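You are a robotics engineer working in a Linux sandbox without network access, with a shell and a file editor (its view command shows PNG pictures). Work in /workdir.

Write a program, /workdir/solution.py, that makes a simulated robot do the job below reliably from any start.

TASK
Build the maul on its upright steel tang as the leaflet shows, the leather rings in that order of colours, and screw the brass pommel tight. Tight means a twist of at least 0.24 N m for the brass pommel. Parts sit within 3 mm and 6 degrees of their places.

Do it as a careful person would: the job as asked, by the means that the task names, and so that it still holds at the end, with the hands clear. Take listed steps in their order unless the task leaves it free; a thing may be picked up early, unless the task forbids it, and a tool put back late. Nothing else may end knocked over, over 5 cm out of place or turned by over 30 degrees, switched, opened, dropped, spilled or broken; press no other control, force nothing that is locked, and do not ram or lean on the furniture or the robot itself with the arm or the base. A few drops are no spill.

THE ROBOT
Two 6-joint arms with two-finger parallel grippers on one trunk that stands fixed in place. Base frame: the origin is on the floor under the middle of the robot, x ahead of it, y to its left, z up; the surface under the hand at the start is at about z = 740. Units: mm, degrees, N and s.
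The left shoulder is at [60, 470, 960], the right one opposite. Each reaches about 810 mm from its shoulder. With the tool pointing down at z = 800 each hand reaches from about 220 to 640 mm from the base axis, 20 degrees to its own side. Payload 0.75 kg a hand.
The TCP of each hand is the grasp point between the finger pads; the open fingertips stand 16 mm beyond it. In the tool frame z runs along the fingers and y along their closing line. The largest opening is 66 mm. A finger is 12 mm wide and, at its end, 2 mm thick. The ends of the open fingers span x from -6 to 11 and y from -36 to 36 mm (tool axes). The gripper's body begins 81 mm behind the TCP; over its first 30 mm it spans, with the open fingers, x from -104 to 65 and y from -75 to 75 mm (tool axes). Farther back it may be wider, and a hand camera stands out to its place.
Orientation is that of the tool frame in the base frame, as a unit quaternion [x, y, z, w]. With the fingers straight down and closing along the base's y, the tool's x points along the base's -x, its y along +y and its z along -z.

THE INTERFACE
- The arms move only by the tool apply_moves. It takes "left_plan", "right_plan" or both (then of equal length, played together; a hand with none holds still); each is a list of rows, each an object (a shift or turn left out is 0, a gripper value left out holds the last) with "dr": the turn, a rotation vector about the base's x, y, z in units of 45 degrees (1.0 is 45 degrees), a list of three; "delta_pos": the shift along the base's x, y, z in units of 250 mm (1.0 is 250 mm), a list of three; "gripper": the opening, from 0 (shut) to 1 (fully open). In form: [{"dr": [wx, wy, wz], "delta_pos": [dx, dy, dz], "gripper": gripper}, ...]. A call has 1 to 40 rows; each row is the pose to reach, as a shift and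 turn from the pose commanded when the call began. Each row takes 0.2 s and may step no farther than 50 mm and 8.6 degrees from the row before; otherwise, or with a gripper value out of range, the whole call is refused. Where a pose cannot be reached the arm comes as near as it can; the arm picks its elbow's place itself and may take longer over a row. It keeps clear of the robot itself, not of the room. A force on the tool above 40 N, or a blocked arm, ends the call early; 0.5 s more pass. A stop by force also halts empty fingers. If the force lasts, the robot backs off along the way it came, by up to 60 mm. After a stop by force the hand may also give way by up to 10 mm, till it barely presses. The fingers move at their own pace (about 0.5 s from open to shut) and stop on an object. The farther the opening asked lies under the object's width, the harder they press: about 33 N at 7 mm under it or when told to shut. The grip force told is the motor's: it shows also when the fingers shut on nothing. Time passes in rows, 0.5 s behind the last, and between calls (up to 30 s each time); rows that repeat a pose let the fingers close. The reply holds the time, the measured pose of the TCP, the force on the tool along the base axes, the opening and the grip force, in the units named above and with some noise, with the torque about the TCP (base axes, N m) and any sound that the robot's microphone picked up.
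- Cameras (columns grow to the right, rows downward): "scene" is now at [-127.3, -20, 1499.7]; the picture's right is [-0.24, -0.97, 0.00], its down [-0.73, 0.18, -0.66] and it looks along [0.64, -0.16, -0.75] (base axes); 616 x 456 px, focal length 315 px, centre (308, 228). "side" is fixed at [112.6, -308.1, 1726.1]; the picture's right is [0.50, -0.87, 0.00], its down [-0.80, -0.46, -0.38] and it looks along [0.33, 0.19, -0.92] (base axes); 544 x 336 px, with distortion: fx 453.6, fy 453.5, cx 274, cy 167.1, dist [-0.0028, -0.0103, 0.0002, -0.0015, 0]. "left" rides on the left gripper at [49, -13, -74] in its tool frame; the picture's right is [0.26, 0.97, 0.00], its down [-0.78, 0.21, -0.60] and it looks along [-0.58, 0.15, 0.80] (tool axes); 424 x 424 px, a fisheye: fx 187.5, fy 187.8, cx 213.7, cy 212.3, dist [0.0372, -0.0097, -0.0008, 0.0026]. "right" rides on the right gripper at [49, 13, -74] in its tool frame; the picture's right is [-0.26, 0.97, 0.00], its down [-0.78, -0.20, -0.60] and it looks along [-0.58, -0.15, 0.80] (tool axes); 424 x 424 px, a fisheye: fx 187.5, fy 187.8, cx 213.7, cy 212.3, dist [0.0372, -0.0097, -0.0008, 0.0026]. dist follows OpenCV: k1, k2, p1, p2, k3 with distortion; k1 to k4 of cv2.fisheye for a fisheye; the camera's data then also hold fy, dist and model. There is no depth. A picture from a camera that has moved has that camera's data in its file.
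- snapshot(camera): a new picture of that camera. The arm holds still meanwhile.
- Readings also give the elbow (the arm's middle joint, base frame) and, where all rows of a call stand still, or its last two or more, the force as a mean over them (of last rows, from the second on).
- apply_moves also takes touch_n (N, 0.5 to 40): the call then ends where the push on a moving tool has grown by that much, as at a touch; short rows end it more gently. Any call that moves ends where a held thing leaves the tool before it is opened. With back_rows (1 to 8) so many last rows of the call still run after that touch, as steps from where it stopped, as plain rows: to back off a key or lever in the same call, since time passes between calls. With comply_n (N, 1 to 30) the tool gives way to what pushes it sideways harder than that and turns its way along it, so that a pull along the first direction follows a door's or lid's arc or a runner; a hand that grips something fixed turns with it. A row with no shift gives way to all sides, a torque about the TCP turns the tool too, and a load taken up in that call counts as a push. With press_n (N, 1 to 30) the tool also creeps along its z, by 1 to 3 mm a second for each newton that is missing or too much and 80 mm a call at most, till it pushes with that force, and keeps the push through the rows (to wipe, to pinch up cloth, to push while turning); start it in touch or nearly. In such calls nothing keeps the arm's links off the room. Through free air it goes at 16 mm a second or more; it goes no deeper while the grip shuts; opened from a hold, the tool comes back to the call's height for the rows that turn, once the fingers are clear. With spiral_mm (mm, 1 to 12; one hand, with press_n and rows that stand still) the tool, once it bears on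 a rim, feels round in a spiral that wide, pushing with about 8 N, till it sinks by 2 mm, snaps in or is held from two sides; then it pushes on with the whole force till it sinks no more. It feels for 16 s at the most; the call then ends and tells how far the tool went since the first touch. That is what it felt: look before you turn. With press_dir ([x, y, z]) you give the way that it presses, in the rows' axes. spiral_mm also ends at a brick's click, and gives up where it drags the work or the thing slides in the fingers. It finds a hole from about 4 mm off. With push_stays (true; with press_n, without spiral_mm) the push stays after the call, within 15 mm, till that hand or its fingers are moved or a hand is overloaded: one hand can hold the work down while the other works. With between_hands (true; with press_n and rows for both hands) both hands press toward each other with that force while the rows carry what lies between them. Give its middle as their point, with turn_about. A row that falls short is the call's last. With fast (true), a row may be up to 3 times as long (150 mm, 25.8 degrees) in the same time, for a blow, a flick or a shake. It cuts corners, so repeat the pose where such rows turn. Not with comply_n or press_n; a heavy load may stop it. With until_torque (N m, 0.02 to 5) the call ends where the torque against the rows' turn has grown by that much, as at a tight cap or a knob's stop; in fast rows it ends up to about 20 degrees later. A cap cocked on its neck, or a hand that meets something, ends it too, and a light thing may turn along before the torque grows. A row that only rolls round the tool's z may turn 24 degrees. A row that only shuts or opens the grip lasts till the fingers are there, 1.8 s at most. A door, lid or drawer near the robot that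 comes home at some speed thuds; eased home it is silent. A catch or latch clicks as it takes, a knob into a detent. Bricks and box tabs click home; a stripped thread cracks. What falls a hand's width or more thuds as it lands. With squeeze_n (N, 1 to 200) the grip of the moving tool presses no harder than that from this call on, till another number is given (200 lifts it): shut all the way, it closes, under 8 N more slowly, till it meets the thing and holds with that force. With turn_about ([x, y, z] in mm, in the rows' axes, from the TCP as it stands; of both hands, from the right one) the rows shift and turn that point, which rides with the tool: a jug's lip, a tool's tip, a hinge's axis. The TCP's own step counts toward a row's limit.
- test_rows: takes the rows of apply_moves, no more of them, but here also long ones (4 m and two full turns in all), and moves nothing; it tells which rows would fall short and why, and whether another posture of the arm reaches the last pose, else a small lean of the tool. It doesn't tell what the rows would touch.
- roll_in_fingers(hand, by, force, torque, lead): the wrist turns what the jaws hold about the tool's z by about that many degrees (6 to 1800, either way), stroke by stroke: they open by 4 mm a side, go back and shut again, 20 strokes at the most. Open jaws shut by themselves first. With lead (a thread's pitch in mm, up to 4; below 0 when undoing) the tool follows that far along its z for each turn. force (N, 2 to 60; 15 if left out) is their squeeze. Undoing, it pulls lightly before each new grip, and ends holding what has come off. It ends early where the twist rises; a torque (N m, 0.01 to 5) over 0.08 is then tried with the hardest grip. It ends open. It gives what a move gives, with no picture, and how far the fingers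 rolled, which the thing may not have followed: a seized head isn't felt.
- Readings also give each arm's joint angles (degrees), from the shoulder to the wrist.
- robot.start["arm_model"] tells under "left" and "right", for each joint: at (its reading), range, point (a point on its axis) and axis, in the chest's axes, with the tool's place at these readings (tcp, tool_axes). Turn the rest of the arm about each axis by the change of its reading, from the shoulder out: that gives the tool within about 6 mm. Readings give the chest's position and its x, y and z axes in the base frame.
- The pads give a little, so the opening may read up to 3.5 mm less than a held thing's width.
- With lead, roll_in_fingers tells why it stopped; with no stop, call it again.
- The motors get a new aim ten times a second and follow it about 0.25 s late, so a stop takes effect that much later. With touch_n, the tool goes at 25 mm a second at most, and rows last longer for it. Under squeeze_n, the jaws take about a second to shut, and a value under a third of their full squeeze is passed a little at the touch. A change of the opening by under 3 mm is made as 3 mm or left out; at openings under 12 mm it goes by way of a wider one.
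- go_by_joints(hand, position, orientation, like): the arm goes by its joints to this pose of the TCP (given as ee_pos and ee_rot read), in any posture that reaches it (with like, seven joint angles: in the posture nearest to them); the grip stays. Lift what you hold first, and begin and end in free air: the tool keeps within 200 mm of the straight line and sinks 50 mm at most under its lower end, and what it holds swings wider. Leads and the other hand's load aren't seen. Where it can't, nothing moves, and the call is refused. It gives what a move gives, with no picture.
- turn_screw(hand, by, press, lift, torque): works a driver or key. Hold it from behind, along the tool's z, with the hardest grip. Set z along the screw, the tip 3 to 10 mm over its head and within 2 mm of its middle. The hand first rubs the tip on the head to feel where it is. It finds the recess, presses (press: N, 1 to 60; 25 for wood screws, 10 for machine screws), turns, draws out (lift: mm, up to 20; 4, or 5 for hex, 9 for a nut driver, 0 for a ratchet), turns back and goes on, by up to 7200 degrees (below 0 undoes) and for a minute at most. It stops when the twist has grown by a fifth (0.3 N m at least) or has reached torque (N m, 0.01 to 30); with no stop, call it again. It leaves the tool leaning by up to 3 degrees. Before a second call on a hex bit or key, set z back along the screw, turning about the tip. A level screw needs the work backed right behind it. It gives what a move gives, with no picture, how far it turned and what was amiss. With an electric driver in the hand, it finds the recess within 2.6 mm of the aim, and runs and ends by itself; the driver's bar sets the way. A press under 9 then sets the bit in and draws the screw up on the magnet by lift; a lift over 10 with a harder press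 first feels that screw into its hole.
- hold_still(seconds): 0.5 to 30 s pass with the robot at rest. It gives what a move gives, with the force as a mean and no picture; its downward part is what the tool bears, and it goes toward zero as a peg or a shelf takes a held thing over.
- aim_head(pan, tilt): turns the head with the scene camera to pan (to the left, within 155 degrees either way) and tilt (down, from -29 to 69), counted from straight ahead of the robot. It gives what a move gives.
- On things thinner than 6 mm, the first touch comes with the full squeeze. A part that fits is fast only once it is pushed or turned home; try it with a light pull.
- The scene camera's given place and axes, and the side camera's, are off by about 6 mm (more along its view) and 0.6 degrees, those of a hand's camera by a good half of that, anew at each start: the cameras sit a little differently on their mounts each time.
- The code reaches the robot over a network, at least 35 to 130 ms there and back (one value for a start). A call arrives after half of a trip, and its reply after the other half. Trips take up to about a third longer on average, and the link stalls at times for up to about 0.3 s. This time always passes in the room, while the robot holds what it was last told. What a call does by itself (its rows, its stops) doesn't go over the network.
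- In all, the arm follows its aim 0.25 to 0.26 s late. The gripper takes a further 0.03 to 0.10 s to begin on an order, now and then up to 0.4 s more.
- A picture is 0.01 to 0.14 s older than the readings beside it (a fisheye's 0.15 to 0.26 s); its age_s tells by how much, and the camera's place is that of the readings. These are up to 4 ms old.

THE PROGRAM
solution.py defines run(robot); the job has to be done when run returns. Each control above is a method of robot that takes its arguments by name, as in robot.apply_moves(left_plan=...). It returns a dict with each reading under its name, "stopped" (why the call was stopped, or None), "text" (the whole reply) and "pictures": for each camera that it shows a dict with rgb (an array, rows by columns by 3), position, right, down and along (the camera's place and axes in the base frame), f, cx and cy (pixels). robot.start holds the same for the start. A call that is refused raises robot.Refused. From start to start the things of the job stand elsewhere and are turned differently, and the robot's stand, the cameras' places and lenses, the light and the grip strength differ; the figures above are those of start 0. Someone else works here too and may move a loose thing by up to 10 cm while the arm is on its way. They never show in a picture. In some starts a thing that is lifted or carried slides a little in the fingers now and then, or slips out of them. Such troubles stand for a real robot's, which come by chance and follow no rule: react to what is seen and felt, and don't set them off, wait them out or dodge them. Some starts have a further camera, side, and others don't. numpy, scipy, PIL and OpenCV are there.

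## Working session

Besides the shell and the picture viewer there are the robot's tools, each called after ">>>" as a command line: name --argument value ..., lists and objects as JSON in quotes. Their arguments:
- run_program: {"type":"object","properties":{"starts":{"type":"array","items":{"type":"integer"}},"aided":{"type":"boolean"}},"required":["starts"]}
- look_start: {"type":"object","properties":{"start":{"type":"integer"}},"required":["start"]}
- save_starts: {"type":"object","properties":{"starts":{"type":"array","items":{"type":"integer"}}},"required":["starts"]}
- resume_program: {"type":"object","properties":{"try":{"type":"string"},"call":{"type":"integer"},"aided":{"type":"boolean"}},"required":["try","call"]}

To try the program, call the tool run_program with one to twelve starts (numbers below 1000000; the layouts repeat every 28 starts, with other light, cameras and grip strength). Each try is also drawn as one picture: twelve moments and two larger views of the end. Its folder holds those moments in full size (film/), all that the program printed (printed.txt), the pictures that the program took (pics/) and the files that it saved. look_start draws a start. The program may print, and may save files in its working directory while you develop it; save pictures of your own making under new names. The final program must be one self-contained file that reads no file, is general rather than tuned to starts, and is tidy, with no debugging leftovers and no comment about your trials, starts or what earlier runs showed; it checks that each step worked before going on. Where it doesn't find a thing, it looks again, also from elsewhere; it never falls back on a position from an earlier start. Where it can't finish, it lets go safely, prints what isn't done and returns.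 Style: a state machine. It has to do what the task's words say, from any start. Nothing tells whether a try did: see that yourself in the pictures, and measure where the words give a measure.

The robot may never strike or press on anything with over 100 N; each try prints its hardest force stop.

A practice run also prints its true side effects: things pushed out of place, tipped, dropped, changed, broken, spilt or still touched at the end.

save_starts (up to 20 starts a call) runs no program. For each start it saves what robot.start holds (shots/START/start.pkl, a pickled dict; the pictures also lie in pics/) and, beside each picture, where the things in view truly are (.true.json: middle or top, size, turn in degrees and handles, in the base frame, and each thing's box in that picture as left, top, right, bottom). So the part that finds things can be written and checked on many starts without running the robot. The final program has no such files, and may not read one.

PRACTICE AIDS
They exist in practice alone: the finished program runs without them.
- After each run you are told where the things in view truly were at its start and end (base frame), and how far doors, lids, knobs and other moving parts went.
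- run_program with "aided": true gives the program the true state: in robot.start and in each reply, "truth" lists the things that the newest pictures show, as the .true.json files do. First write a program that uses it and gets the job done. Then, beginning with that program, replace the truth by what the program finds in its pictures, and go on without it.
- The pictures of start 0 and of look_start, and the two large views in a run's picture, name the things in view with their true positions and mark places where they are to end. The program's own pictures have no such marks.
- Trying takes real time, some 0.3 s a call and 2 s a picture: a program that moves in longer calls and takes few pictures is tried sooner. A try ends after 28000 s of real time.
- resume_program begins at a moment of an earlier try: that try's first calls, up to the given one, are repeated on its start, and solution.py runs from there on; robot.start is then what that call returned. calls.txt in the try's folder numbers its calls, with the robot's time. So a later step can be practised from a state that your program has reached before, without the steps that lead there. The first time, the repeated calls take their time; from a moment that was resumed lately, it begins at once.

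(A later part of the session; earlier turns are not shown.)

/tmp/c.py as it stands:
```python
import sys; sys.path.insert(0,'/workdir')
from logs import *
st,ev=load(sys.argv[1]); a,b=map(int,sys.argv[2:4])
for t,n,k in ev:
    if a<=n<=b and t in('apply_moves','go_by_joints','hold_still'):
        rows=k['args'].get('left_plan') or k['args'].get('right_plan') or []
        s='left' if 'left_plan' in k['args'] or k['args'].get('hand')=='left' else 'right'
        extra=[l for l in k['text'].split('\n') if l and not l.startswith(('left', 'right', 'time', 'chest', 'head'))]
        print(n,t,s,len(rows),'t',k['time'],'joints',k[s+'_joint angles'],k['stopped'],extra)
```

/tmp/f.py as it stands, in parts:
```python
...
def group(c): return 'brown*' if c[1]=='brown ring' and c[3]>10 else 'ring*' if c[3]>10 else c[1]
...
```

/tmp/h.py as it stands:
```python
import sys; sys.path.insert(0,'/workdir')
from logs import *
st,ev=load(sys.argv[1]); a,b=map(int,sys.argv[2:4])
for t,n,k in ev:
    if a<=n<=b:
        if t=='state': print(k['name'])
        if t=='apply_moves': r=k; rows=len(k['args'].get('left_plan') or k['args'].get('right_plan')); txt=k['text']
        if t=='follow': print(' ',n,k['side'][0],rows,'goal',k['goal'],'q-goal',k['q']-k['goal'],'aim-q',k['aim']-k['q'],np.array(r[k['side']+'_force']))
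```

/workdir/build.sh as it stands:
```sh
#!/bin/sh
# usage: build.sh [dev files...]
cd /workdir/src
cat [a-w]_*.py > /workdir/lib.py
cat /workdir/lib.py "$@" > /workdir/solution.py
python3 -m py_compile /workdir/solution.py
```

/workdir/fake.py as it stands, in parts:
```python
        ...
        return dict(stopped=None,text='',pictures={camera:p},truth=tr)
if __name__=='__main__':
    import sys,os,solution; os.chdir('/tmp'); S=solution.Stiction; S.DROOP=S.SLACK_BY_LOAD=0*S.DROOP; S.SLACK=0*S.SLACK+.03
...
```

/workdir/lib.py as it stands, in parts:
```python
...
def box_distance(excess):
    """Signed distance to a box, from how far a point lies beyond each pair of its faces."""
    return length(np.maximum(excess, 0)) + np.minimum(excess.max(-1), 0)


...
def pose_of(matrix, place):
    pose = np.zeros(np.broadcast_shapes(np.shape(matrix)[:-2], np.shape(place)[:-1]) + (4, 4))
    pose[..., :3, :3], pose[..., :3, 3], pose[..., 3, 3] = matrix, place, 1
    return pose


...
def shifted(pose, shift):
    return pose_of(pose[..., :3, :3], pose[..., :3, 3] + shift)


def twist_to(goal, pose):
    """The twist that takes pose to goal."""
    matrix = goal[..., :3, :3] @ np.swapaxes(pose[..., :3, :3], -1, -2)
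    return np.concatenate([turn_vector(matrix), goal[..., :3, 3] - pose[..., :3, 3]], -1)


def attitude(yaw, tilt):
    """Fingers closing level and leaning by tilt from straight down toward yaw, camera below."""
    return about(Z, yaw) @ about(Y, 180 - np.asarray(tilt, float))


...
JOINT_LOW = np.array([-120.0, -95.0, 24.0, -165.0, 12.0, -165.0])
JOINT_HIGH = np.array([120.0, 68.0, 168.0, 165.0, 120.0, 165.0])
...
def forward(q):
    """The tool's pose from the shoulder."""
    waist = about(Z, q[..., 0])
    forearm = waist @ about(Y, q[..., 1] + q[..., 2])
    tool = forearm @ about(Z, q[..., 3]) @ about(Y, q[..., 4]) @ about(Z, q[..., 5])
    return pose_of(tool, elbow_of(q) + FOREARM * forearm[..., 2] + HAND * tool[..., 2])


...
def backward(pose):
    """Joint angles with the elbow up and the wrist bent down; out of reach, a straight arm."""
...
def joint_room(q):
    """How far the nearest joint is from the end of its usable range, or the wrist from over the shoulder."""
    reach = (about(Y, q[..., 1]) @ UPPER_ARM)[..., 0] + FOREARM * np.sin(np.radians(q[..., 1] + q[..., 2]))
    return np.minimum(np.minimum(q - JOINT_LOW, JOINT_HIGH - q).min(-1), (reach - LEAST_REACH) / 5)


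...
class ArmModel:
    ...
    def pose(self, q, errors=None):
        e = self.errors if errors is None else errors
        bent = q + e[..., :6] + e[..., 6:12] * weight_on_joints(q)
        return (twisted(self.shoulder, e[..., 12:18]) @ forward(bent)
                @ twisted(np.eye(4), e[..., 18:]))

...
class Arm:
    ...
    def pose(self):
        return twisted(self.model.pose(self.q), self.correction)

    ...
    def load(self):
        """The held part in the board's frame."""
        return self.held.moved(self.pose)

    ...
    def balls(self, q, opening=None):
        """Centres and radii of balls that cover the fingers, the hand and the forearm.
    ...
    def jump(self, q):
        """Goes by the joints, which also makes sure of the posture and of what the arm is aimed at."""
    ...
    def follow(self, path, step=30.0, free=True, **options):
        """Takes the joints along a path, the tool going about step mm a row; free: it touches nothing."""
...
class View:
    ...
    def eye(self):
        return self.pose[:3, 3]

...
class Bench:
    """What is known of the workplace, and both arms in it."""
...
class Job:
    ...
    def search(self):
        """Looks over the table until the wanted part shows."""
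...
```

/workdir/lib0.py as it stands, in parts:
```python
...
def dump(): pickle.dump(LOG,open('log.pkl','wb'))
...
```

```bash
cd /workdir; export OMP_NUM_THREADS=1 OPENBLAS_NUM_THREADS=1; grep -n -B14 -A6 -m1 '!!' runs/015_start50/trace.txt | cut -c1-220; python /tmp/h.py 015_start50 250 275 | cut -c1-200; python /tmp/c.py 015_start50 255 275 | cut -c1-300
```

```text
123-   width 28.70 held [ 5.9 -0.  12.2]
124-thread [call 227, 369 s]
125-   held white ring [  0.4  -0.6 974.6] 0 s0.83 err [-0.6  0.4  0.6] tilt 0 change [ 0.4 -0.4 -0.1]
126-   held white ring [  0.2  -0.5 966.5] 1 s0.80 err [ 0.2 -0.5  0.5] tilt 1 change [ 0.8 -0.2 -0.2]
127-     c [  0.9   1.5 950.7] off [0.9 1.4 1.7] [1.2 0.  2.9]
128-     c [  1.    1.  945.8] off [0.9 0.9 1.8] [1.5 0.  2.1]
129-lower [call 236, 385 s]
130-     c [  1.2   0.8 918. ] off [1.1 0.7 2. ] [0.1 0.1 3.2]
131-     c [  1.6   0.6 904.5] off [1.5 0.6 1.5] [-3.9 -2.1  3. ]
132-inspect [call 240, 392 s]
133-   stacked white ring [  0.    0.5 910.2] 0 s0.69 err [0.  0.5 0.2] tilt 0
134-choose [call 241, 392 s]
135-approach [call 241, 392 s] right brown ring [-198.7 -145.3  756. ] 40 s0.62 err [7.3 0.7 1. ] tilt 90 direct merit 63.14 yaw 179 tilt 4
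136-pick [call 246, 405 s] right brown ring [-206.1 -145.5  755.8] 90 s0.78 err [-0.1  0.5  0.8] tilt 90 direct merit 55.17 yaw -175 tilt 35
137:   !! Trouble('the right arm did not arrive: it fell short')
138-recover [call 253, 426 s]
139-   + brown ring [-204.8 -145.6  755.8] 90 s0.51 err [1.2 0.4 0.8] tilt 90
140-choose [call 256, 428 s]
141-approach [call 256, 428 s] right brown ring [-204.8 -145.6  755.8] 90 s0.51 err [1.2 0.4 0.8] tilt 90 direct merit 58.12 yaw -169 tilt 40
142-   !! Refused('it found no way there; nothing moved')
143-recover [call 257, 429 s]
  250 r 16 goal [  58.    20.6  146.1 -105.9   29.1  -25.8] q-goal [  0.3 -10.4  -3.2  45.2   5.1 -46.7] aim-q [  0.3  14.1   6.9 -48.6  -7.8  50.3] [0.2 1.2 3.6]
  251 r 18 goal [  58.    20.6  146.1 -105.9   29.1  -25.8] q-goal [  0.1 -10.6  -2.   49.    5.9 -50.8] aim-q [  0.3  15.6   6.9 -53.5  -9.5  55.5] [0.4 1.2 3. ]
  252 r 19 goal [  58.    20.6  146.1 -105.9   29.1  -25.8] q-goal [ -0.1 -10.8  -0.6  52.8   6.2 -54.8] aim-q [  0.4  17.1   6.8 -58.3 -10.8  60.4] [0.  0.7 1.6]
recover
  255 r 7 goal [ 64.4  -0.9 143.4 -37.3  47.7 -93.5] q-goal [ -6.4  11.6   2.1 -13.4 -12.3  10.4] aim-q [ 7.6 -6.   3.3  7.7  6.7 -5.5] [-1.5 -2.5  1.8]
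choose
approach
recover
  259 r 7 goal [ 64.4  -0.8 143.3 -37.4  47.8 -93.5] q-goal [ -6.5  11.5   2.2 -13.5 -12.4  10.4] aim-q [ 7.7 -6.   3.2  7.7  6.8 -5.5] [-0.4 -3.   1.8]
choose
approach
recover
  263 r 7 goal [ 64.3  -0.8 143.3 -37.3  47.7 -93.5] q-goal [ -6.4  11.6   2.1 -13.4 -12.3  10.4] aim-q [ 7.6 -6.   3.3  7.7  6.6 -5.5] [-1.7 -1.  -0.5]
choose
approach
recover
  267 r 7 goal [ 64.4  -0.8 143.2 -37.5  47.8 -93.4] q-goal [ -6.4  11.5   2.1 -13.4 -12.3  10.4] aim-q [ 7.6 -6.   3.3  7.7  6.6 -5.5] [-1.1 -0.3  1.5]
choose
approach
recover
  271 r 7 goal [ 64.4  -0.8 143.3 -37.8  47.6 -93. ] q-goal [ -6.4  11.6   2.1 -13.5 -12.2  10.5] aim-q [ 7.7 -6.   3.3  7.8  6.6 -5.6] [0.8 0.8 1.8]
choose
approach
recover
  275 r 7 goal [ 64.3  -0.9 143.3 -37.2  47.6 -93.1] q-goal [ -6.4  11.6   2.1 -13.4 -12.3  10.5] aim-q [ 7.6 -6.   3.3  7.6  6.6 -5.6] [-0.1 -1.5  0.1]
255 apply_moves right 7 t 427.7 joints [58.0, 10.7, 0.0, 145.4, -50.8, 35.4, -83.1] None []
257 apply_moves right 3 t 429.4 joints [58.0, 10.7, 0.0, 145.4, -50.8, 35.4, -83.1] None []
258 apply_moves right 3 t 430.9 joints [58.0, 10.8, 0.0, 145.4, -50.8, 35.5, -83.1] None []
259 apply_moves right 7 t 431.6 joints [58.0, 10.8, 0.0, 145.3, -50.8, 35.5, -83.1] None []
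261 apply_moves right 3 t 433.5 joints [58.0, 10.8, 0.0, 145.3, -50.8, 35.5, -83.1] None []
262 apply_moves right 3 t 434.9 joints [58.0, 10.8, 0.0, 145.3, -50.8, 35.5, -83.1] None []
263 apply_moves right 7 t 435.7 joints [58.0, 10.8, 0.0, 145.3, -50.8, 35.5, -83.1] None []
265 apply_moves right 3 t 437.5 joints [57.9, 10.8, 0.0, 145.3, -51.1, 35.4, -83.1] None []
266 apply_moves right 3 t 438.9 joints [57.9, 10.8, 0.0, 145.3, -51.1, 35.4, -82.9] None []
267 apply_moves right 7 t 439.7 joints [57.9, 10.8, 0.0, 145.3, -51.1, 35.4, -82.9] None []
269 apply_moves right 3 t 441.7 joints [57.9, 10.8, 0.0, 145.2, -51.1, 35.4, -82.7] None []
270 apply_moves right 3 t 443.2 joints [57.9, 10.8, 0.0, 145.2, -51.4, 35.4, -82.5] None []
271 apply_moves right 7 t 444.0 joints [57.9, 10.8, 0.0, 145.3, -51.4, 35.4, -82.5] None []
273 apply_moves right 3 t 445.8 joints [57.9, 10.9, 0.0, 145.3, -51.6, 35.4, -82.3] None []
274 apply_moves right 3 t 447.2 joints [57.9, 10.9, 0.0, 145.3, -50.8, 35.4, -82.6] None []
275 apply_moves right 7 t 448.0 joints [57.9, 10.9, 0.0, 145.3, -50.8, 35.4, -82.6] None []
```

```bash
cd /workdir; export OMP_NUM_THREADS=1 OPENBLAS_NUM_THREADS=1; python - <<'E'
import pickle,glob
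from lib import *
np.set_printoptions(precision=0,suppress=True,linewidth=200)
for s in range(28):
    st=pickle.load(open(f'shots/{s}/start.pkl','rb'))
    print(s,*[(np.array(st[k+'_ee_pos']),np.delete(st[k+'_joint angles'],2)) for k in ('left','right')])
E
```

```text
0 (array([ 285.,   46., 1038.]), array([62., 26., 57.,  0., 98., 62.])) (array([ 399., -267., 1032.]), array([31.,  8., 86.,  0., 88., 31.]))
1 (array([ 287.,   32., 1066.]), array([ 63.,  32.,  42.,   0., 108.,  62.])) (array([ 330., -352., 1128.]), array([ 24., -10.,  88.,   0., 103.,  23.]))
2 (array([ 338.,  103., 1032.]), array([53., 21., 66.,  0., 94., 53.])) (array([ 322., -719.,  992.]), array([-44.,   3., 100.,  -0.,  79., -43.]))
3 (array([ 414.,  240., 1003.]), array([33., 14., 83.,  0., 85., 33.])) (array([ 339.,  -97., 1027.]), array([53., 23., 65.,  0., 94., 53.]))
4 (array([ 350.,   46., 1001.]), array([56., 35., 50.,  0., 97., 55.])) (array([ 363., -316., 1124.]), array([ 27.,  -2.,  80.,   0., 103.,  27.]))
5 (array([ 330.,  128., 1003.]), array([52., 16., 79.,  0., 86., 52.])) (array([ 331., -121., 1002.]), array([52., 18., 77.,  0., 86., 52.]))
6 (array([ 260.,  128., 1091.]), array([ 60.,   9.,  73.,   0., 100.,  60.])) (array([ 314., -162., 1031.]), array([50.,  9., 85.,  0., 88., 50.]))
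7 (array([ 320.,  152., 1038.]), array([51., 11., 80.,  0., 90., 50.])) (array([ 334., -113., 1002.]), array([52., 19., 75.,  0., 87., 52.]))
8 (array([ 326.,  138., 1003.]), array([51., 14., 82.,  0., 85., 51.])) (array([ 371., -192., 1004.]), array([42., 13., 84.,  0., 84., 42.]))
9 (array([ 281.,   70., 1076.]), array([ 61.,  22.,  56.,   0., 103.,  61.])) (array([ 312., -168., 1072.]), array([50.,  8., 78.,  0., 96., 50.]))
10 (array([ 309.,  173., 1062.]), array([50.,  6., 82.,  0., 93., 50.])) (array([ 327., -131., 1040.]), array([52., 15., 74.,  0., 92., 51.]))
11 (array([ 287.,   34., 1045.]), array([ 62.,  30.,  50.,   0., 102.,  62.])) (array([ 342., -240., 1052.]), array([39.,  2., 90.,  0., 90., 39.]))
12 (array([ 327.,  136., 1038.]), array([51., 14., 76.,  0., 91., 51.])) (array([ 265., -116., 1084.]), array([60., 11., 71.,  0., 99., 60.]))
13 (array([ 279.,   75., 1059.]), array([61., 20., 63.,  0., 98., 61.])) (array([ 319., -151., 1042.]), array([51., 11., 80.,  0., 91., 51.]))
14 (array([ 348.,   58., 1001.]), array([55., 32., 55.,  0., 95., 55.])) (array([ 335., -250., 1070.]), array([39., -0., 89.,  0., 93., 38.]))
15 (array([ 280.,   73., 1052.]), array([61., 20., 64.,  0., 97., 61.])) (array([ 310., -732., 1021.]), array([-46.,   2.,  95.,   0.,  84., -46.]))
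16 (array([ 302.,  184., 1117.]), array([ 50.,   5.,  73.,   0., 103.,  50.])) (array([ 276.,  -84., 1064.]), array([61., 18., 65.,  0., 98., 60.]))
17 (array([ 328.,  132., 1048.]), array([52., 15., 72.,  0., 94., 51.])) (array([ 333., -115., 1023.]), array([52., 19., 72.,  0., 91., 52.]))
18 (array([ 312.,  168., 1104.]), array([ 50.,   8.,  71.,   0., 102.,  50.])) (array([ 369., -663., 1072.]), array([-32.,   2.,  86.,   0.,  94., -32.]))
19 (array([ 287.,   34., 1036.]), array([ 62.,  29.,  52.,   0., 100.,  62.])) (array([ 283., -212., 1119.]), array([ 49.,  -2.,  81.,   0., 102.,  49.]))
20 (array([ 314.,  730., 1070.]), array([-46.,   2.,  86.,  -0.,  94., -46.])) (array([ 337., -102., 1002.]), array([53., 22., 71., -0., 88., 53.]))
21 (array([ 259.,  131., 1090.]), array([60.,  8., 74.,  0., 99., 59.])) (array([ 373., -187., 1003.]), array([42., 14., 83.,  0., 85., 42.]))
22 (array([ 277.,   85., 1053.]), array([61., 18., 68.,  0., 96., 60.])) (array([ 311., -169., 1114.]), array([ 50.,   9.,  69.,   0., 104.,  50.]))
23 (array([ 342.,   89., 1030.]), array([54., 25., 61.,  0., 96., 53.])) (array([ 307., -176., 1073.]), array([50.,  6., 81.,  0., 95., 50.]))
24 (array([ 348.,   56., 1001.]), array([55., 32., 54., -0., 95., 55.])) (array([ 331., -257., 1118.]), array([ 38.,  -1.,  80.,  -0., 102.,  38.]))
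25 (array([ 272.,  101., 1066.]), array([60., 14., 70.,  0., 97., 60.])) (array([ 315., -161., 1105.]), array([ 50.,  10.,  69.,   0., 102.,  50.]))
26 (array([ 276.,   87., 1074.]), array([ 61.,  18.,  63.,   0., 100.,  60.])) (array([ 271., -100., 1061.]), array([60., 14., 71.,  0., 96., 60.]))
27 (array([ 264.,  120., 1067.]), array([60., 10., 76.,  0., 95., 60.])) (array([ 308., -173., 1077.]), array([50.,  6., 79.,  0., 96., 50.]))
```

```bash
cd /workdir; export OMP_NUM_THREADS=1 OPENBLAS_NUM_THREADS=1; python /tmp/h.py 015_start50 241 252 | cut -c1-200; python /tmp/c.py 015_start50 241 254 | cut -c1-200; python - <<'E'
import sys; sys.path.insert(0,'/workdir')
from logs import *
st,ev=load('015_start50')
for t,m,k in ev:
    if 243<=m<=253 and t=='apply_moves': print(m,k['right_ee_pos'],k['right_elbow'],k['right_force'],k['right_wrist_torque'])
print(st['arm_model']['right'])
st,ev=load('015_start29'); print(st['left_ee_pos'],st['left_joint angles'])
E
```

```text
choose
approach
  243 r 36 goal [  40.6   10.7  129.4   -6.    36.5 -135.9] q-goal [-0.1 -0.2 -0.5 -0.1 -0.1  0.7] aim-q [ 0.4 -1.1 -0.1 -0.  -0.1 -0.5] [ 4.3  2.8 -1.3]
  245 r 12 goal [ 59.5  10.4 144.8 -80.9  30.7 -51.4] q-goal [-1.3 -1.1 -2.   8.2  1.3 -8.9] aim-q [ 1.7  1.1  1.9 -8.3 -1.4  9.1] [-0.2 -0.8  3.4]
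pick
  247 r 11 goal [  58.1   17.   146.5 -100.5   28.6  -32. ] q-goal [  0.1  -7.5  -3.8  29.3   3.3 -30. ] aim-q [  0.8   8.5   5.1 -30.7  -4.4  31.6] [ 0.3 -0.4  1.4]
  249 r 23 goal [  58.    19.3  146.2 -103.8   28.8  -28.2] q-goal [  0.3  -9.2  -4.   38.6   4.4 -39.8] aim-q [  0.6  11.5   6.4 -40.9  -6.2  42.3] [0.1 1.  2.6]
  250 r 16 goal [  58.    20.6  146.1 -105.9   29.1  -25.8] q-goal [  0.3 -10.4  -3.2  45.2   5.1 -46.7] aim-q [  0.3  14.1   6.9 -48.6  -7.8  50.3] [0.2 1.2 3.6]
  251 r 18 goal [  58.    20.6  146.1 -105.9   29.1  -25.8] q-goal [  0.1 -10.6  -2.   49.    5.9 -50.8] aim-q [  0.3  15.6   6.9 -53.5  -9.5  55.5] [0.4 1.2 3. ]
  252 r 19 goal [  58.    20.6  146.1 -105.9   29.1  -25.8] q-goal [ -0.1 -10.8  -0.6  52.8   6.2 -54.8] aim-q [  0.4  17.1   6.8 -58.3 -10.8  60.4] [0.  0.7 1.6]
242 apply_moves right 3 t 393.6 joints [36.5, 14.9, 0.0, 94.3, 1.2, 34.6, -3.8] None []
243 apply_moves right 36 t 401.4 joints [40.4, 10.6, 0.0, 128.8, -6.1, 36.4, -135.3] None []
245 apply_moves right 12 t 404.8 joints [58.2, 9.4, 0.0, 142.6, -72.5, 32.0, -60.6] None []
247 apply_moves right 11 t 406.1 joints [58.2, 9.6, 0.0, 142.6, -71.3, 31.9, -61.8] None []
249 apply_moves right 23 t 410.0 joints [58.2, 10.1, 0.0, 142.0, -65.1, 33.2, -68.2] None []
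250 apply_moves right 16 t 413.1 joints [58.2, 10.1, 0.0, 142.9, -60.7, 34.1, -72.6] None []
251 apply_moves right 18 t 417.1 joints [58.1, 10.0, 0.0, 144.0, -57.0, 35.0, -76.5] None []
252 apply_moves right 19 t 421.3 joints [57.8, 9.8, 0.0, 145.4, -53.2, 35.2, -80.6] None []
253 apply_moves right 20 t 425.7 joints [58.0, 10.5, 0.0, 145.5, -50.8, 35.4, -83.2] None []
254 apply_moves right 3 t 426.9 joints [58.0, 10.7, 0.0, 145.5, -50.8, 35.4, -83.1] None []
243 [314.9, -269.6, 817.6] [146.9, -395.9, 1244.0] [4.3, 2.8, -1.3] [0.0, 0.01, -0.1]
245 [303.8, -268.4, 816.8] [117.1, -378.9, 1245.9] [-0.2, -0.8, 3.4] [-0.09, -0.03, -0.03]
247 [301.6, -269.9, 814.4] [117.2, -376.9, 1246.1] [0.3, -0.4, 1.4] [0.02, -0.04, -0.08]
249 [296.4, -276.6, 810.2] [119.1, -375.0, 1244.9] [0.1, 1.0, 2.6] [-0.1, 0.0, -0.03]
250 [287.3, -288.6, 805.1] [119.1, -375.0, 1244.9] [0.2, 1.2, 3.6] [-0.09, 0.0, 0.02]
251 [277.9, -301.9, 800.8] [118.9, -376.1, 1245.0] [0.4, 1.2, 3.0] [-0.08, 0.01, -0.03]
252 [266.5, -314.6, 795.9] [119.0, -377.0, 1245.1] [0.0, 0.7, 1.6] [-0.04, 0.02, -0.02]
253 [260.2, -318.8, 791.2] [120.0, -374.1, 1244.1] [-1.5, -1.6, 2.3] [-0.05, 0.04, 0.01]
{'at': [41.47, 11.26, 0.0, 86.3, 0.06, 83.67, 41.14], 'range': [[-175.0, 175.0], [-104.0, 70.0], [0.0, 0.0], [2.0, 178.0], [-175.0, 175.0], [-105.0, 126.0], [-175.0, 175.0]], 'point': [[60.0, -470.0, -48.1], [60.0, -470.0, 0.0], [60.0, -470.0, 0.0], [147.7, -392.5, 282.6], [296.2, -261.2, 256.3], [370.5, -195.6, 243.1], [368.8, -197.0, 138.4]], 'axis': [[0.0, 0.0, 1.0], [-0.6622, 0.7493, 0.0], [0.0, 0.0, 0.0], [-0.6622, 0.7493, 0.0], [0.7428, 0.6564, -0.1317], [-0.6621, 0.7494, 0.001], [-0.0168, -0.0135, -0.9998]], 'slides': [False, False, False, False, False, False, False], 'tcp': [367.2, -198.3, 43.4], 'tool_axes': [[-0.9999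, -0.0047, 0.0161], [-0.0049, 0.9999, -0.0134], [-0.016, -0.0135, -0.9998]]}
[352.0, 10.1, 1000.0] [57.6, 47.2, 0.0, 27.4, 0.1, 106.9, 57.1]
```

View /workdir/runs/015_start50/film.png

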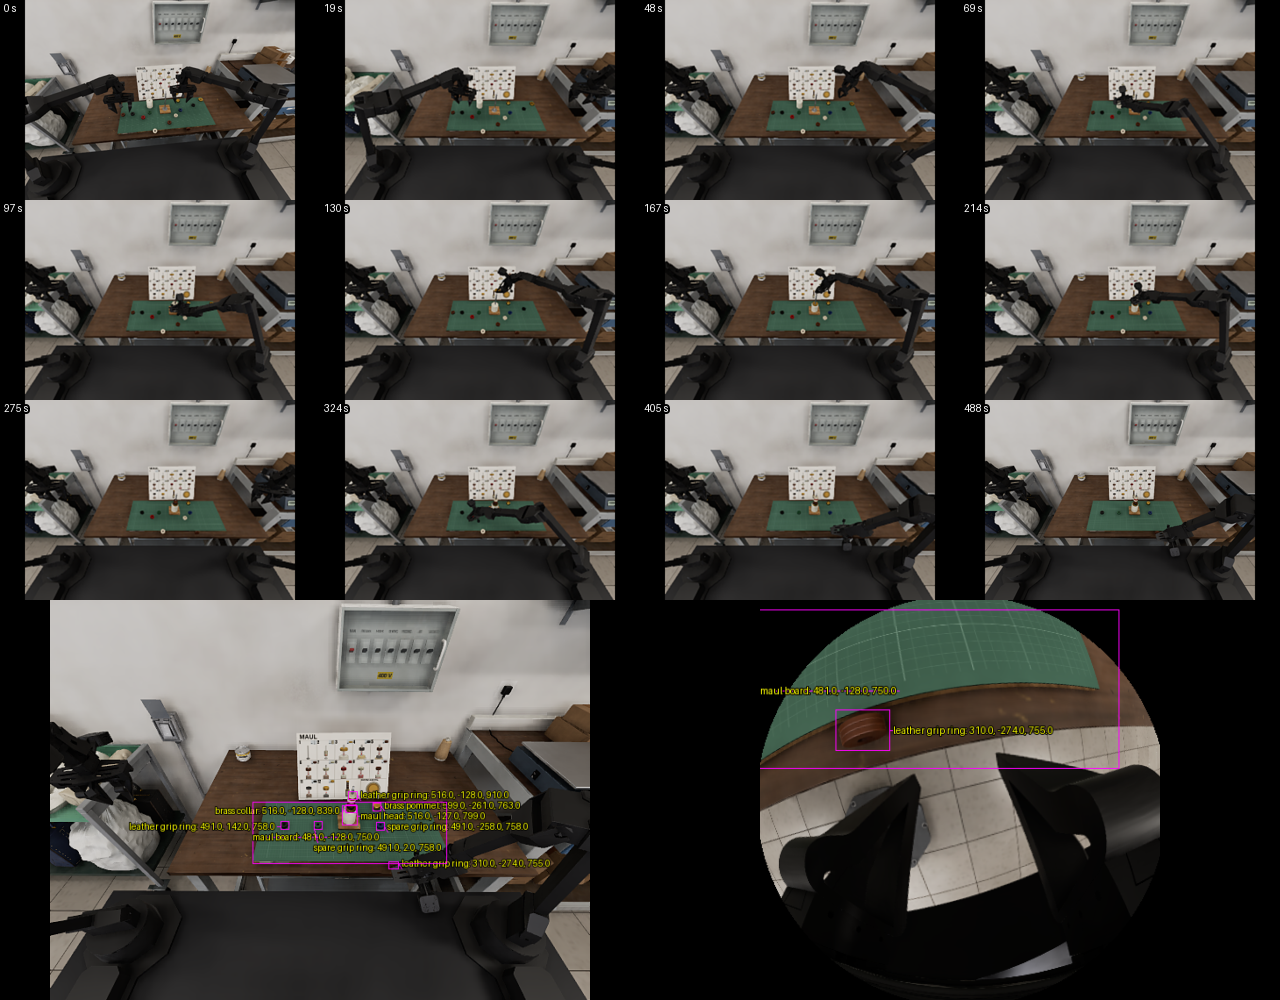

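```bash
cd /workdir; cat > src/x5.py <<'E'

def run(robot):
    np.set_printoptions(precision=1, suppress=True, linewidth=200)
    bench = Bench(robot)
    for arm in bench.arms:
        arm.follow(np.linspace(arm.q, arm.rest, 20), free=False); arm.jump(arm.rest)
    arm = bench.arms[1]
    def test(qs):
        rows = [{"dr": (t[:3] / 45).tolist(), "delta_pos": (t[3:] / 250).tolist()} for t in twist_to(forward(np.array(qs, float)), forward(arm.aim))]
        return robot.test_rows(right_plan=rows)
    r = test([[40.6, 10.7, 129.4, -6, 36.5, -135.9], [58, 9, 142, -72, 32, -60], [58, 20.6, 146.1, -105.9, 29.1, -25.8]])
    print({k: v for k, v in r.items() if not k.startswith(('left', 'right', 'chest')) and k != 'truth'})
    r = test([[40.6, 10.7, 129.4, -6, 36.5, -135.9]]); print(r['text'])
    r = test([[0, -20, 165, 0, 40, 0]]); print(r['text'])
    r = test([[0, 0, 100, 0, 120, 0]]); print(r['text'])
    r = test([[0, 0, 100, 0, 120, 160]]); print(r['text'])
E
sh build.sh x5.py
```

```text
(no output)
```

>>> run_program --starts '[50]' --aided true

```text
start 50: the program ran to its end; ended at 10 s after 9 calls; force stops 0; side effects: none; picture: runs/016_start50/film.png
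truly, at the start (base frame, mm): maul head middle [567.0, -3.0, 787.0], turned -71.0 degrees; brass collar middle [597.0, -475.0, 757.0], turned -98.0 degrees; leather grip ring middle [491.0, 142.0, 758.0], turned -90.0 degrees; leather grip ring middle [310.0, -274.0, 755.0], turned 93.0 degrees; leather grip ring middle [490.0, 218.0, 758.0], turned -176.0 degrees; leather grip ring middle [438.0, -207.0, 758.0], turned 43.0 degrees; leather grip ring middle [446.0, 56.0, 758.0], turned -145.0 degrees; leather grip ring middle [320.0, -28.0, 754.0], turned 150.0 degrees; leather grip ring middle [377.0, -144.0, 758.0], turned -134.0 degrees; leather grip ring middle [536.0, -385.0, 758.0], turned -21.0 degrees; brass pommel middle [599.0, -261.0, 763.0], turned -161.0 degrees; maul tang middle [516.0, -128.0, 853.0], turned -90.0 degrees; spare grip ring middle [491.0, -258.0, 758.0], turned -90.0 degrees; maul board middle [481.0, -128.0, 750.0], turned -90.0 degrees; spare grip ring middle [491.0, 2.0, 758.0], turned -90.0 degrees; maul leaflet middle [759.0, -114.0, 873.0], turned -88.0 degrees
truly, at the end (base frame, mm): maul head middle [567.0, -3.0, 787.0], turned -71.0 degrees; brass collar middle [597.0, -475.0, 757.0], turned -98.0 degrees; leather grip ring middle [491.0, 142.0, 758.0], turned -90.0 degrees; leather grip ring middle [310.0, -274.0, 755.0], turned 93.0 degrees; leather grip ring middle [490.0, 218.0, 758.0], turned -176.0 degrees; leather grip ring middle [438.0, -207.0, 758.0], turned 43.0 degrees; leather grip ring middle [446.0, 56.0, 758.0], turned -145.0 degrees; leather grip ring middle [320.0, -28.0, 754.0], turned 150.0 degrees; leather grip ring middle [377.0, -144.0, 758.0], turned -134.0 degrees; leather grip ring middle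 [536.0, -385.0, 758.0], turned -21.0 degrees; brass pommel middle [599.0, -261.0, 763.0], turned -161.0 degrees
{'stopped': None, 'text': 'right hand would fall short: row 1, 2, 3 (row 1: joint 6 at its end (1 is at the shoulder); short by 86.0 mm and 40.0 degrees; no clear posture reaches the last pose from here; it does with the tool turned by [-3.0, 30.0, -1.0] degrees about the base axes)', 'pictures': {}}
right hand would fall short: row 1 (row 1: joint 6 at its end (1 is at the shoulder); short by 86.0 mm and 40.0 degrees; another posture of the arm reaches the last pose)
right hand would fall short: row 1 (row 1: the arm would meet the robot's body; short by 41.0 mm and 2.0 degrees; no clear posture reaches the last pose from here)
every row is in reach
every row is in reach
```

```bash
cd /workdir; cat > src/x5.py <<'E'

import pickle
def run(robot):
    bench = Bench(robot); out = []; rng = np.random.default_rng(1)
    for arm in bench.arms:
        arm.follow(np.linspace(arm.q, arm.rest, 20), free=False); arm.jump(arm.rest)
    for k in range(1100):
        arm = bench.arms[k % 6 > 0]
        while True:
            if k % 2:
                q = rng.uniform(JOINT_LOW, JOINT_HIGH)
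            else:
                place = rng.uniform([130, -650, 750], [420, 650, 1000])
                q = backward(shifted(pose_of(attitude(rng.uniform(-180, 180), rng.uniform(-65, 65)), place), -arm.shoulder))
            if joint_room(q) > 0 and q[0] * arm.mirror[0] > -40 and forward(q)[2, 3] > -230: break
        qs = np.linspace(arm.aim, q, 41)[1:]
        rows = [{"dr": (t[:3] / 45).tolist(), "delta_pos": (t[3:] / 250).tolist()} for t in twist_to(forward(qs), forward(arm.aim))]
        try: text = robot.test_rows(**{arm.side + '_plan': rows})['text']
        except robot.Refused as e: text = 'refused ' + str(e)
        out.append((arm.side, qs, text))
    pickle.dump(out, open('probe.pkl', 'wb'))
E
sh build.sh x5.py
```

```text
(no output)
```

>>> run_program --starts '[50]' --aided true

```text
start 50: the program ran to its end; ended at 98 s after 1104 calls; force stops 0; side effects: none; picture: runs/017_start50/film.png
truly, at the start (base frame, mm): maul head middle [567.0, -3.0, 787.0], turned -71.0 degrees; brass collar middle [597.0, -475.0, 757.0], turned -98.0 degrees; leather grip ring middle [491.0, 142.0, 758.0], turned -90.0 degrees; leather grip ring middle [310.0, -274.0, 755.0], turned 93.0 degrees; leather grip ring middle [490.0, 218.0, 758.0], turned -176.0 degrees; leather grip ring middle [438.0, -207.0, 758.0], turned 43.0 degrees; leather grip ring middle [446.0, 56.0, 758.0], turned -145.0 degrees; leather grip ring middle [320.0, -28.0, 754.0], turned 150.0 degrees; leather grip ring middle [377.0, -144.0, 758.0], turned -134.0 degrees; leather grip ring middle [536.0, -385.0, 758.0], turned -21.0 degrees; brass pommel middle [599.0, -261.0, 763.0], turned -161.0 degrees; maul tang middle [516.0, -128.0, 853.0], turned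 -90.0 degrees; spare grip ring middle [491.0, -258.0, 758.0], turned -90.0 degrees; maul board middle [481.0, -128.0, 750.0], turned -90.0 degrees; spare grip ring middle [491.0, 2.0, 758.0], turned -90.0 degrees; maul leaflet middle [759.0, -114.0, 873.0], turned -88.0 degrees
truly, at the end (base frame, mm): maul head middle [567.0, -3.0, 787.0], turned -71.0 degrees; brass collar middle [597.0, -475.0, 757.0], turned -98.0 degrees; leather grip ring middle [491.0, 142.0, 758.0], turned -90.0 degrees; leather grip ring middle [310.0, -274.0, 755.0], turned 93.0 degrees; leather grip ring middle [490.0, 218.0, 758.0], turned -176.0 degrees; leather grip ring middle [438.0, -207.0, 758.0], turned 43.0 degrees; leather grip ring middle [446.0, 56.0, 758.0], turned -145.0 degrees; leather grip ring middle [320.0, -28.0, 754.0], turned 150.0 degrees; leather grip ring middle [377.0, -144.0, 758.0], turned -134.0 degrees; leather grip ring middle [536.0, -385.0, 758.0], turned -21.0 degrees; brass pommel middle [599.0, -261.0, 763.0], turned -161.0 degrees
```

```bash
cd /workdir; export OMP_NUM_THREADS=1 OPENBLAS_NUM_THREADS=1; cat > /tmp/pr.py <<'E'
import sys,re,pickle,collections; sys.path.insert(0,'/workdir')
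from lib import *
np.set_printoptions(precision=0,suppress=True,linewidth=200)
out=pickle.load(open('/workdir/runs/017_start50/probe.pkl','rb'))
st=pickle.load(open('/workdir/shots/22/start.pkl','rb'))
b=Bench(type('R',(),dict(start=st))())
for a in b.arms: a.model.shoulder=pose_of(np.eye(3),a.shoulder)
S=[]
for side,qs,text in out:
    m=re.search(r'\(row (\d+): ([^;]*);',text)
    S.append((b.arms[side=='right'],qs,int(m.group(1))-1 if m else 40,re.sub(r'\d','#',m.group(2)) if m else text[:40]))
if __name__=='__main__':
    print(collections.Counter(s[3] for s in S))
    for why in set(s[3] for s in S):
        if 'reach' in why and 'every' in why: continue
        print('==',why)
        for a,qs,k,w in [s for s in S if s[3]==why][:14]:
            if k<40:
                c,r=a.balls(qs[k],50); print(a.side[0],k,qs[k],'tcp',a.model.pose(qs[k])[:3,3],'wrist',c[20])
E
python /tmp/pr.py
```

```text
Counter({'every row is in reach': 783, "the arm would meet the robot's body": 180, 'joint # at its end (# is at the shoulder)': 110, 'the arm is stretched': 21, "the arm can't take that pose from this posture": 4, 'joint #, # at its end (# is at the shoulder)': 2})
== the arm is stretched
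r 35 [  51.   54.   34.  -19.   47. -117.] tcp [548.  61. 964.] wrist [ 422.  -19. 1098.]
r 36 [  81.  -38.   96.  -83.   63. -100.] tcp [ 265. -295. 1422.] wrist [  77. -357. 1392.]
r 34 [  10.  -35.  102. -143.   34.  -64.] tcp [ 342. -487. 1504.] wrist [ 213. -443. 1358.]
r 37 [  51.   11.   43.   -7.   19. -128.] tcp [ 412.  -43. 1473.] wrist [ 286. -188. 1416.]
r 32 [  32.   28.   70.  -51.   27. -110.] tcp [ 656. -183. 1072.] wrist [ 476. -211. 1155.]
r 32 [  60.   40.   47.  -26.   67. -109.] tcp [ 444.   31. 1012.] wrist [ 330.   -6. 1172.]
r 37 [  86.    2.   81. -128.   28.   -2.] tcp [ 176.   61. 1372.] wrist [  88. -101. 1294.]
r 39 [-38.   4.  78. 132.  93. 159.] tcp [ 424. -566. 1431.] wrist [ 357. -701. 1300.]
r 39 [  64.    1.   93. -127.   84.  -89.] tcp [ 378. -185. 1351.] wrist [ 223. -142. 1233.]
r 29 [  53.   32.   68.  -11.   42. -121.] tcp [461.  13. 979.] wrist [ 366.  -69. 1134.]
r 31 [ 31.   4.  98. -91.  39. -84.] tcp [ 576. -301. 1165.] wrist [ 379. -275. 1194.]
r 30 [  57.   18.   85.  -29.   39. -104.] tcp [ 419.  -22. 1022.] wrist [ 298.  -98. 1163.]
r 34 [ 76.  21.  95. -97.  44. -31.] tcp [ 330.   48. 1035.] wrist [ 163.  -50. 1084.]
r 37 [ 36.  17. 102. 138.  21.  92.] tcp [ 515.  -83. 1038.] wrist [ 390. -233. 1082.]
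== joint # at its end (# is at the shoulder)
r 29 [ 55.   6. 131. -76.  96. -76.] tcp [ 361. -377. 1018.] wrist [ 230. -227. 1036.]
r 38 [ 81.  48.  69. -37.  65. -76.] tcp [248.  46. 811.] wrist [140.  54. 979.]
r 32 [  19.   25.  114.  -37.   93. -129.] tcp [ 337. -502.  882.] wrist [ 417. -346.  978.]
r 22 [ 53.  -3. 118. -64.  45. -82.] tcp [ 412. -214. 1020.] wrist [ 249. -219. 1136.]
r 39 [  56.  -29.   94.   -9.  106. -119.] tcp [ 204. -313. 1182.] wrist [ 162. -319. 1378.]
r 38 [ 78.  28.  71.  -3.  81. -97.] tcp [176.   8. 954.] wrist [ 165.    8. 1154.]
l 36 [-45.   5. 130.  29.  33. 103.] tcp [343. 258. 857.] wrist [ 269.  258. 1043.]
r 27 [  75.  -19.   96.   10.   62. -102.] tcp [ 127.  -91. 1183.] wrist [ 124. -226. 1331.]
r 30 [-10.  39. 104. 126.  89.  82.] tcp [ 593. -399.  985.] wrist [ 470. -542.  918.]
l 39 [-50. -10. 134.  19.  48. 112.] tcp [283. 283. 907.] wrist [ 225.  276. 1099.]
r 29 [  42.  -19.  138.  -24.   55. -117.] tcp [ 290. -352.  934.] wrist [ 224. -322. 1120.]
r 28 [ 62.  11. 130. -57.  77. -77.] tcp [ 323. -327.  907.] wrist [ 204. -203. 1009.]
r 36 [  -1.    5.  148. -110.  107.  -89.] tcp [ 314. -652. 1070.] wrist [ 284. -473.  987.]
r 33 [ -3. -29. 139.  82.  53. 135.] tcp [ 361. -327. 1087.] wrist [ 247. -480. 1149.]
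== the arm would meet the robot's body
r 34 [ 56.  26. 131.  28. 108.  55.] tcp [  56. -316.  917.] wrist [ 229. -216.  926.]
r 38 [111.   6. 124.   7.  46. -34.] tcp [ -76. -161.  862.] wrist [ -55. -169. 1061.]
r 30 [  82.   21.  118.   88.  107. -122.] tcp [ -86. -132. 1032.] wrist [ 109. -115.  991.]
r 35 [ 55.  27. 110.  13.  69.  15.] tcp [ 208. -191.  807.] wrist [ 290. -148.  985.]
r 39 [112.  18. 144. -47. 114. 103.] tcp [ 147. -328.  981.] wrist [ -30. -245.  943.]
r 28 [-26.  26. 143.  32. 109.  56.] tcp [ 166. -412.  943.] wrist [ 277. -574.  908.]
r 38 [ 79.  26.  97. -15.  53.  73.] tcp [185. -29. 848.] wrist [ 141.  -40. 1043.]
r 38 [ 70.   9. 139. -32.  61. 137.] tcp [ 212. -320.  833.] wrist [ 150. -219.  994.]
r 31 [ 85. -45. 144. -24. 107. -34.] tcp [ 142. -437. 1003.] wrist [  72. -345. 1166.]
r 38 [ 38.  42. 113.  51.  72.  20.] tcp [ 196. -175.  763.] wrist [ 352. -241.  869.]
r 38 [114.   1. 107. 158. 107. 161.] tcp [-148. -178. 1350.] wrist [ -81. -148. 1164.]
r 36 [110.   1.  83. 122.  19. -60.] tcp [-180.   24. 1345.] wrist [ -64. -130. 1291.]
r 34 [94. 31. 92. 95. 90.  6.] tcp [-170.  -18. 1038.] wrist [  29.  -13. 1023.]
r 39 [ 50.  35. 134. -42.  62.  -9.] tcp [ 256. -417.  759.] wrist [ 238. -256.  876.]
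== joint #, # at its end (# is at the shoulder)
r 37 [ 74.  -3.  82.  26. 109. -91.] tcp [  64. -151. 1138.] wrist [ 153. -142. 1317.]
r 31 [ 64. -25. 103.  38. 107. -98.] tcp [  41. -244. 1159.] wrist [ 158. -271. 1319.]
== the arm can't take that pose from this posture
r 31 [-27.  -8. 146.  95. 106. 115.] tcp [ 321. -390. 1098.] wrist [ 255. -571. 1044.]
r 27 [  39.  -21.  137. -106.   90.  -95.] tcp [ 370. -466. 1179.] wrist [ 229. -332. 1131.]
r 34 [  75.   -2.   90.  109.   64. -138.] tcp [   7.   -8. 1338.] wrist [ 148. -135. 1276.]
r 28 [ 66. -39. 131. 102. 110. -85.] tcp [ -72. -314. 1263.] wrist [ 124. -327. 1221.]
```

```bash
cd /workdir; export OMP_NUM_THREADS=1 OPENBLAS_NUM_THREADS=1; cat > /tmp/pr2.py <<'E'
from pr import *
F=[(a,qs[k]) for a,qs,k,w in S if 'body' in w]
G=[(a,qs[k-1]) for a,qs,k,w in S if k>0]
def balls(L): 
    c=np.array([a.balls(q,66)[0] for a,q in L]); c[...,1]=-np.abs(c[...,1]) if 0 else c[...,1]*np.array([1 if a.side=='right' else -1 for a,q in L])[:,None]; return c,L[0][0].balls(L[0][1],66)[1]
cf,r=balls(F); cg,_=balls(G)
def plate(c,X1,Z1,Y1=560): return (box_distance(np.stack([c[...,0]-X1,np.abs(c[...,1])-Y1,c[...,2]-Z1],-1))-r).min(-1)
if __name__=='__main__':
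  print('fails covered / goods violated at zero margin')
  for Z1 in range(820,960,15): print(Z1,' '.join('%3d/%-3d'%((plate(cf,X1,Z1)<0).sum(),(plate(cg,X1,Z1)<0).sum()) for X1 in range(120,260,15)))
  print('    ',' '.join('%-7d'%x for x in range(120,260,15)))
E
cd /tmp; python pr2.py
```

```text
fails covered / goods violated at zero margin
820   2/0     2/0     4/0    16/1    45/12   57/43   63/64   67/76   68/95   68/108
835  13/5    19/8    32/9    49/19   90/46   97/85  101/102 101/115 101/138 103/151
850  24/20   32/27   54/42   80/65  111/110 115/139 117/155 117/171 117/194 118/208
865  33/36   45/48   68/68   98/100 121/149 123/171 125/185 125/202 125/227 125/245
880  38/46   53/63   78/86  104/136 123/171 127/194 128/214 128/238 128/272 128/289
895  46/58   65/79   88/113 115/159 134/198 136/226 136/251 136/279 136/311 137/326
910  47/69   68/95   92/131 119/180 136/219 138/248 138/278 138/315 139/340 139/358
925  50/85   70/116  95/153 122/203 137/246 140/282 140/308 140/345 140/369 140/395
940  53/96   74/132 100/172 125/217 138/266 141/303 141/331 142/362 142/392 142/420
955  60/117  81/152 106/191 131/247 144/298 146/337 147/360 147/394 147/429 147/459
     120     135     150     165     180     195     210     225     240     255    
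```

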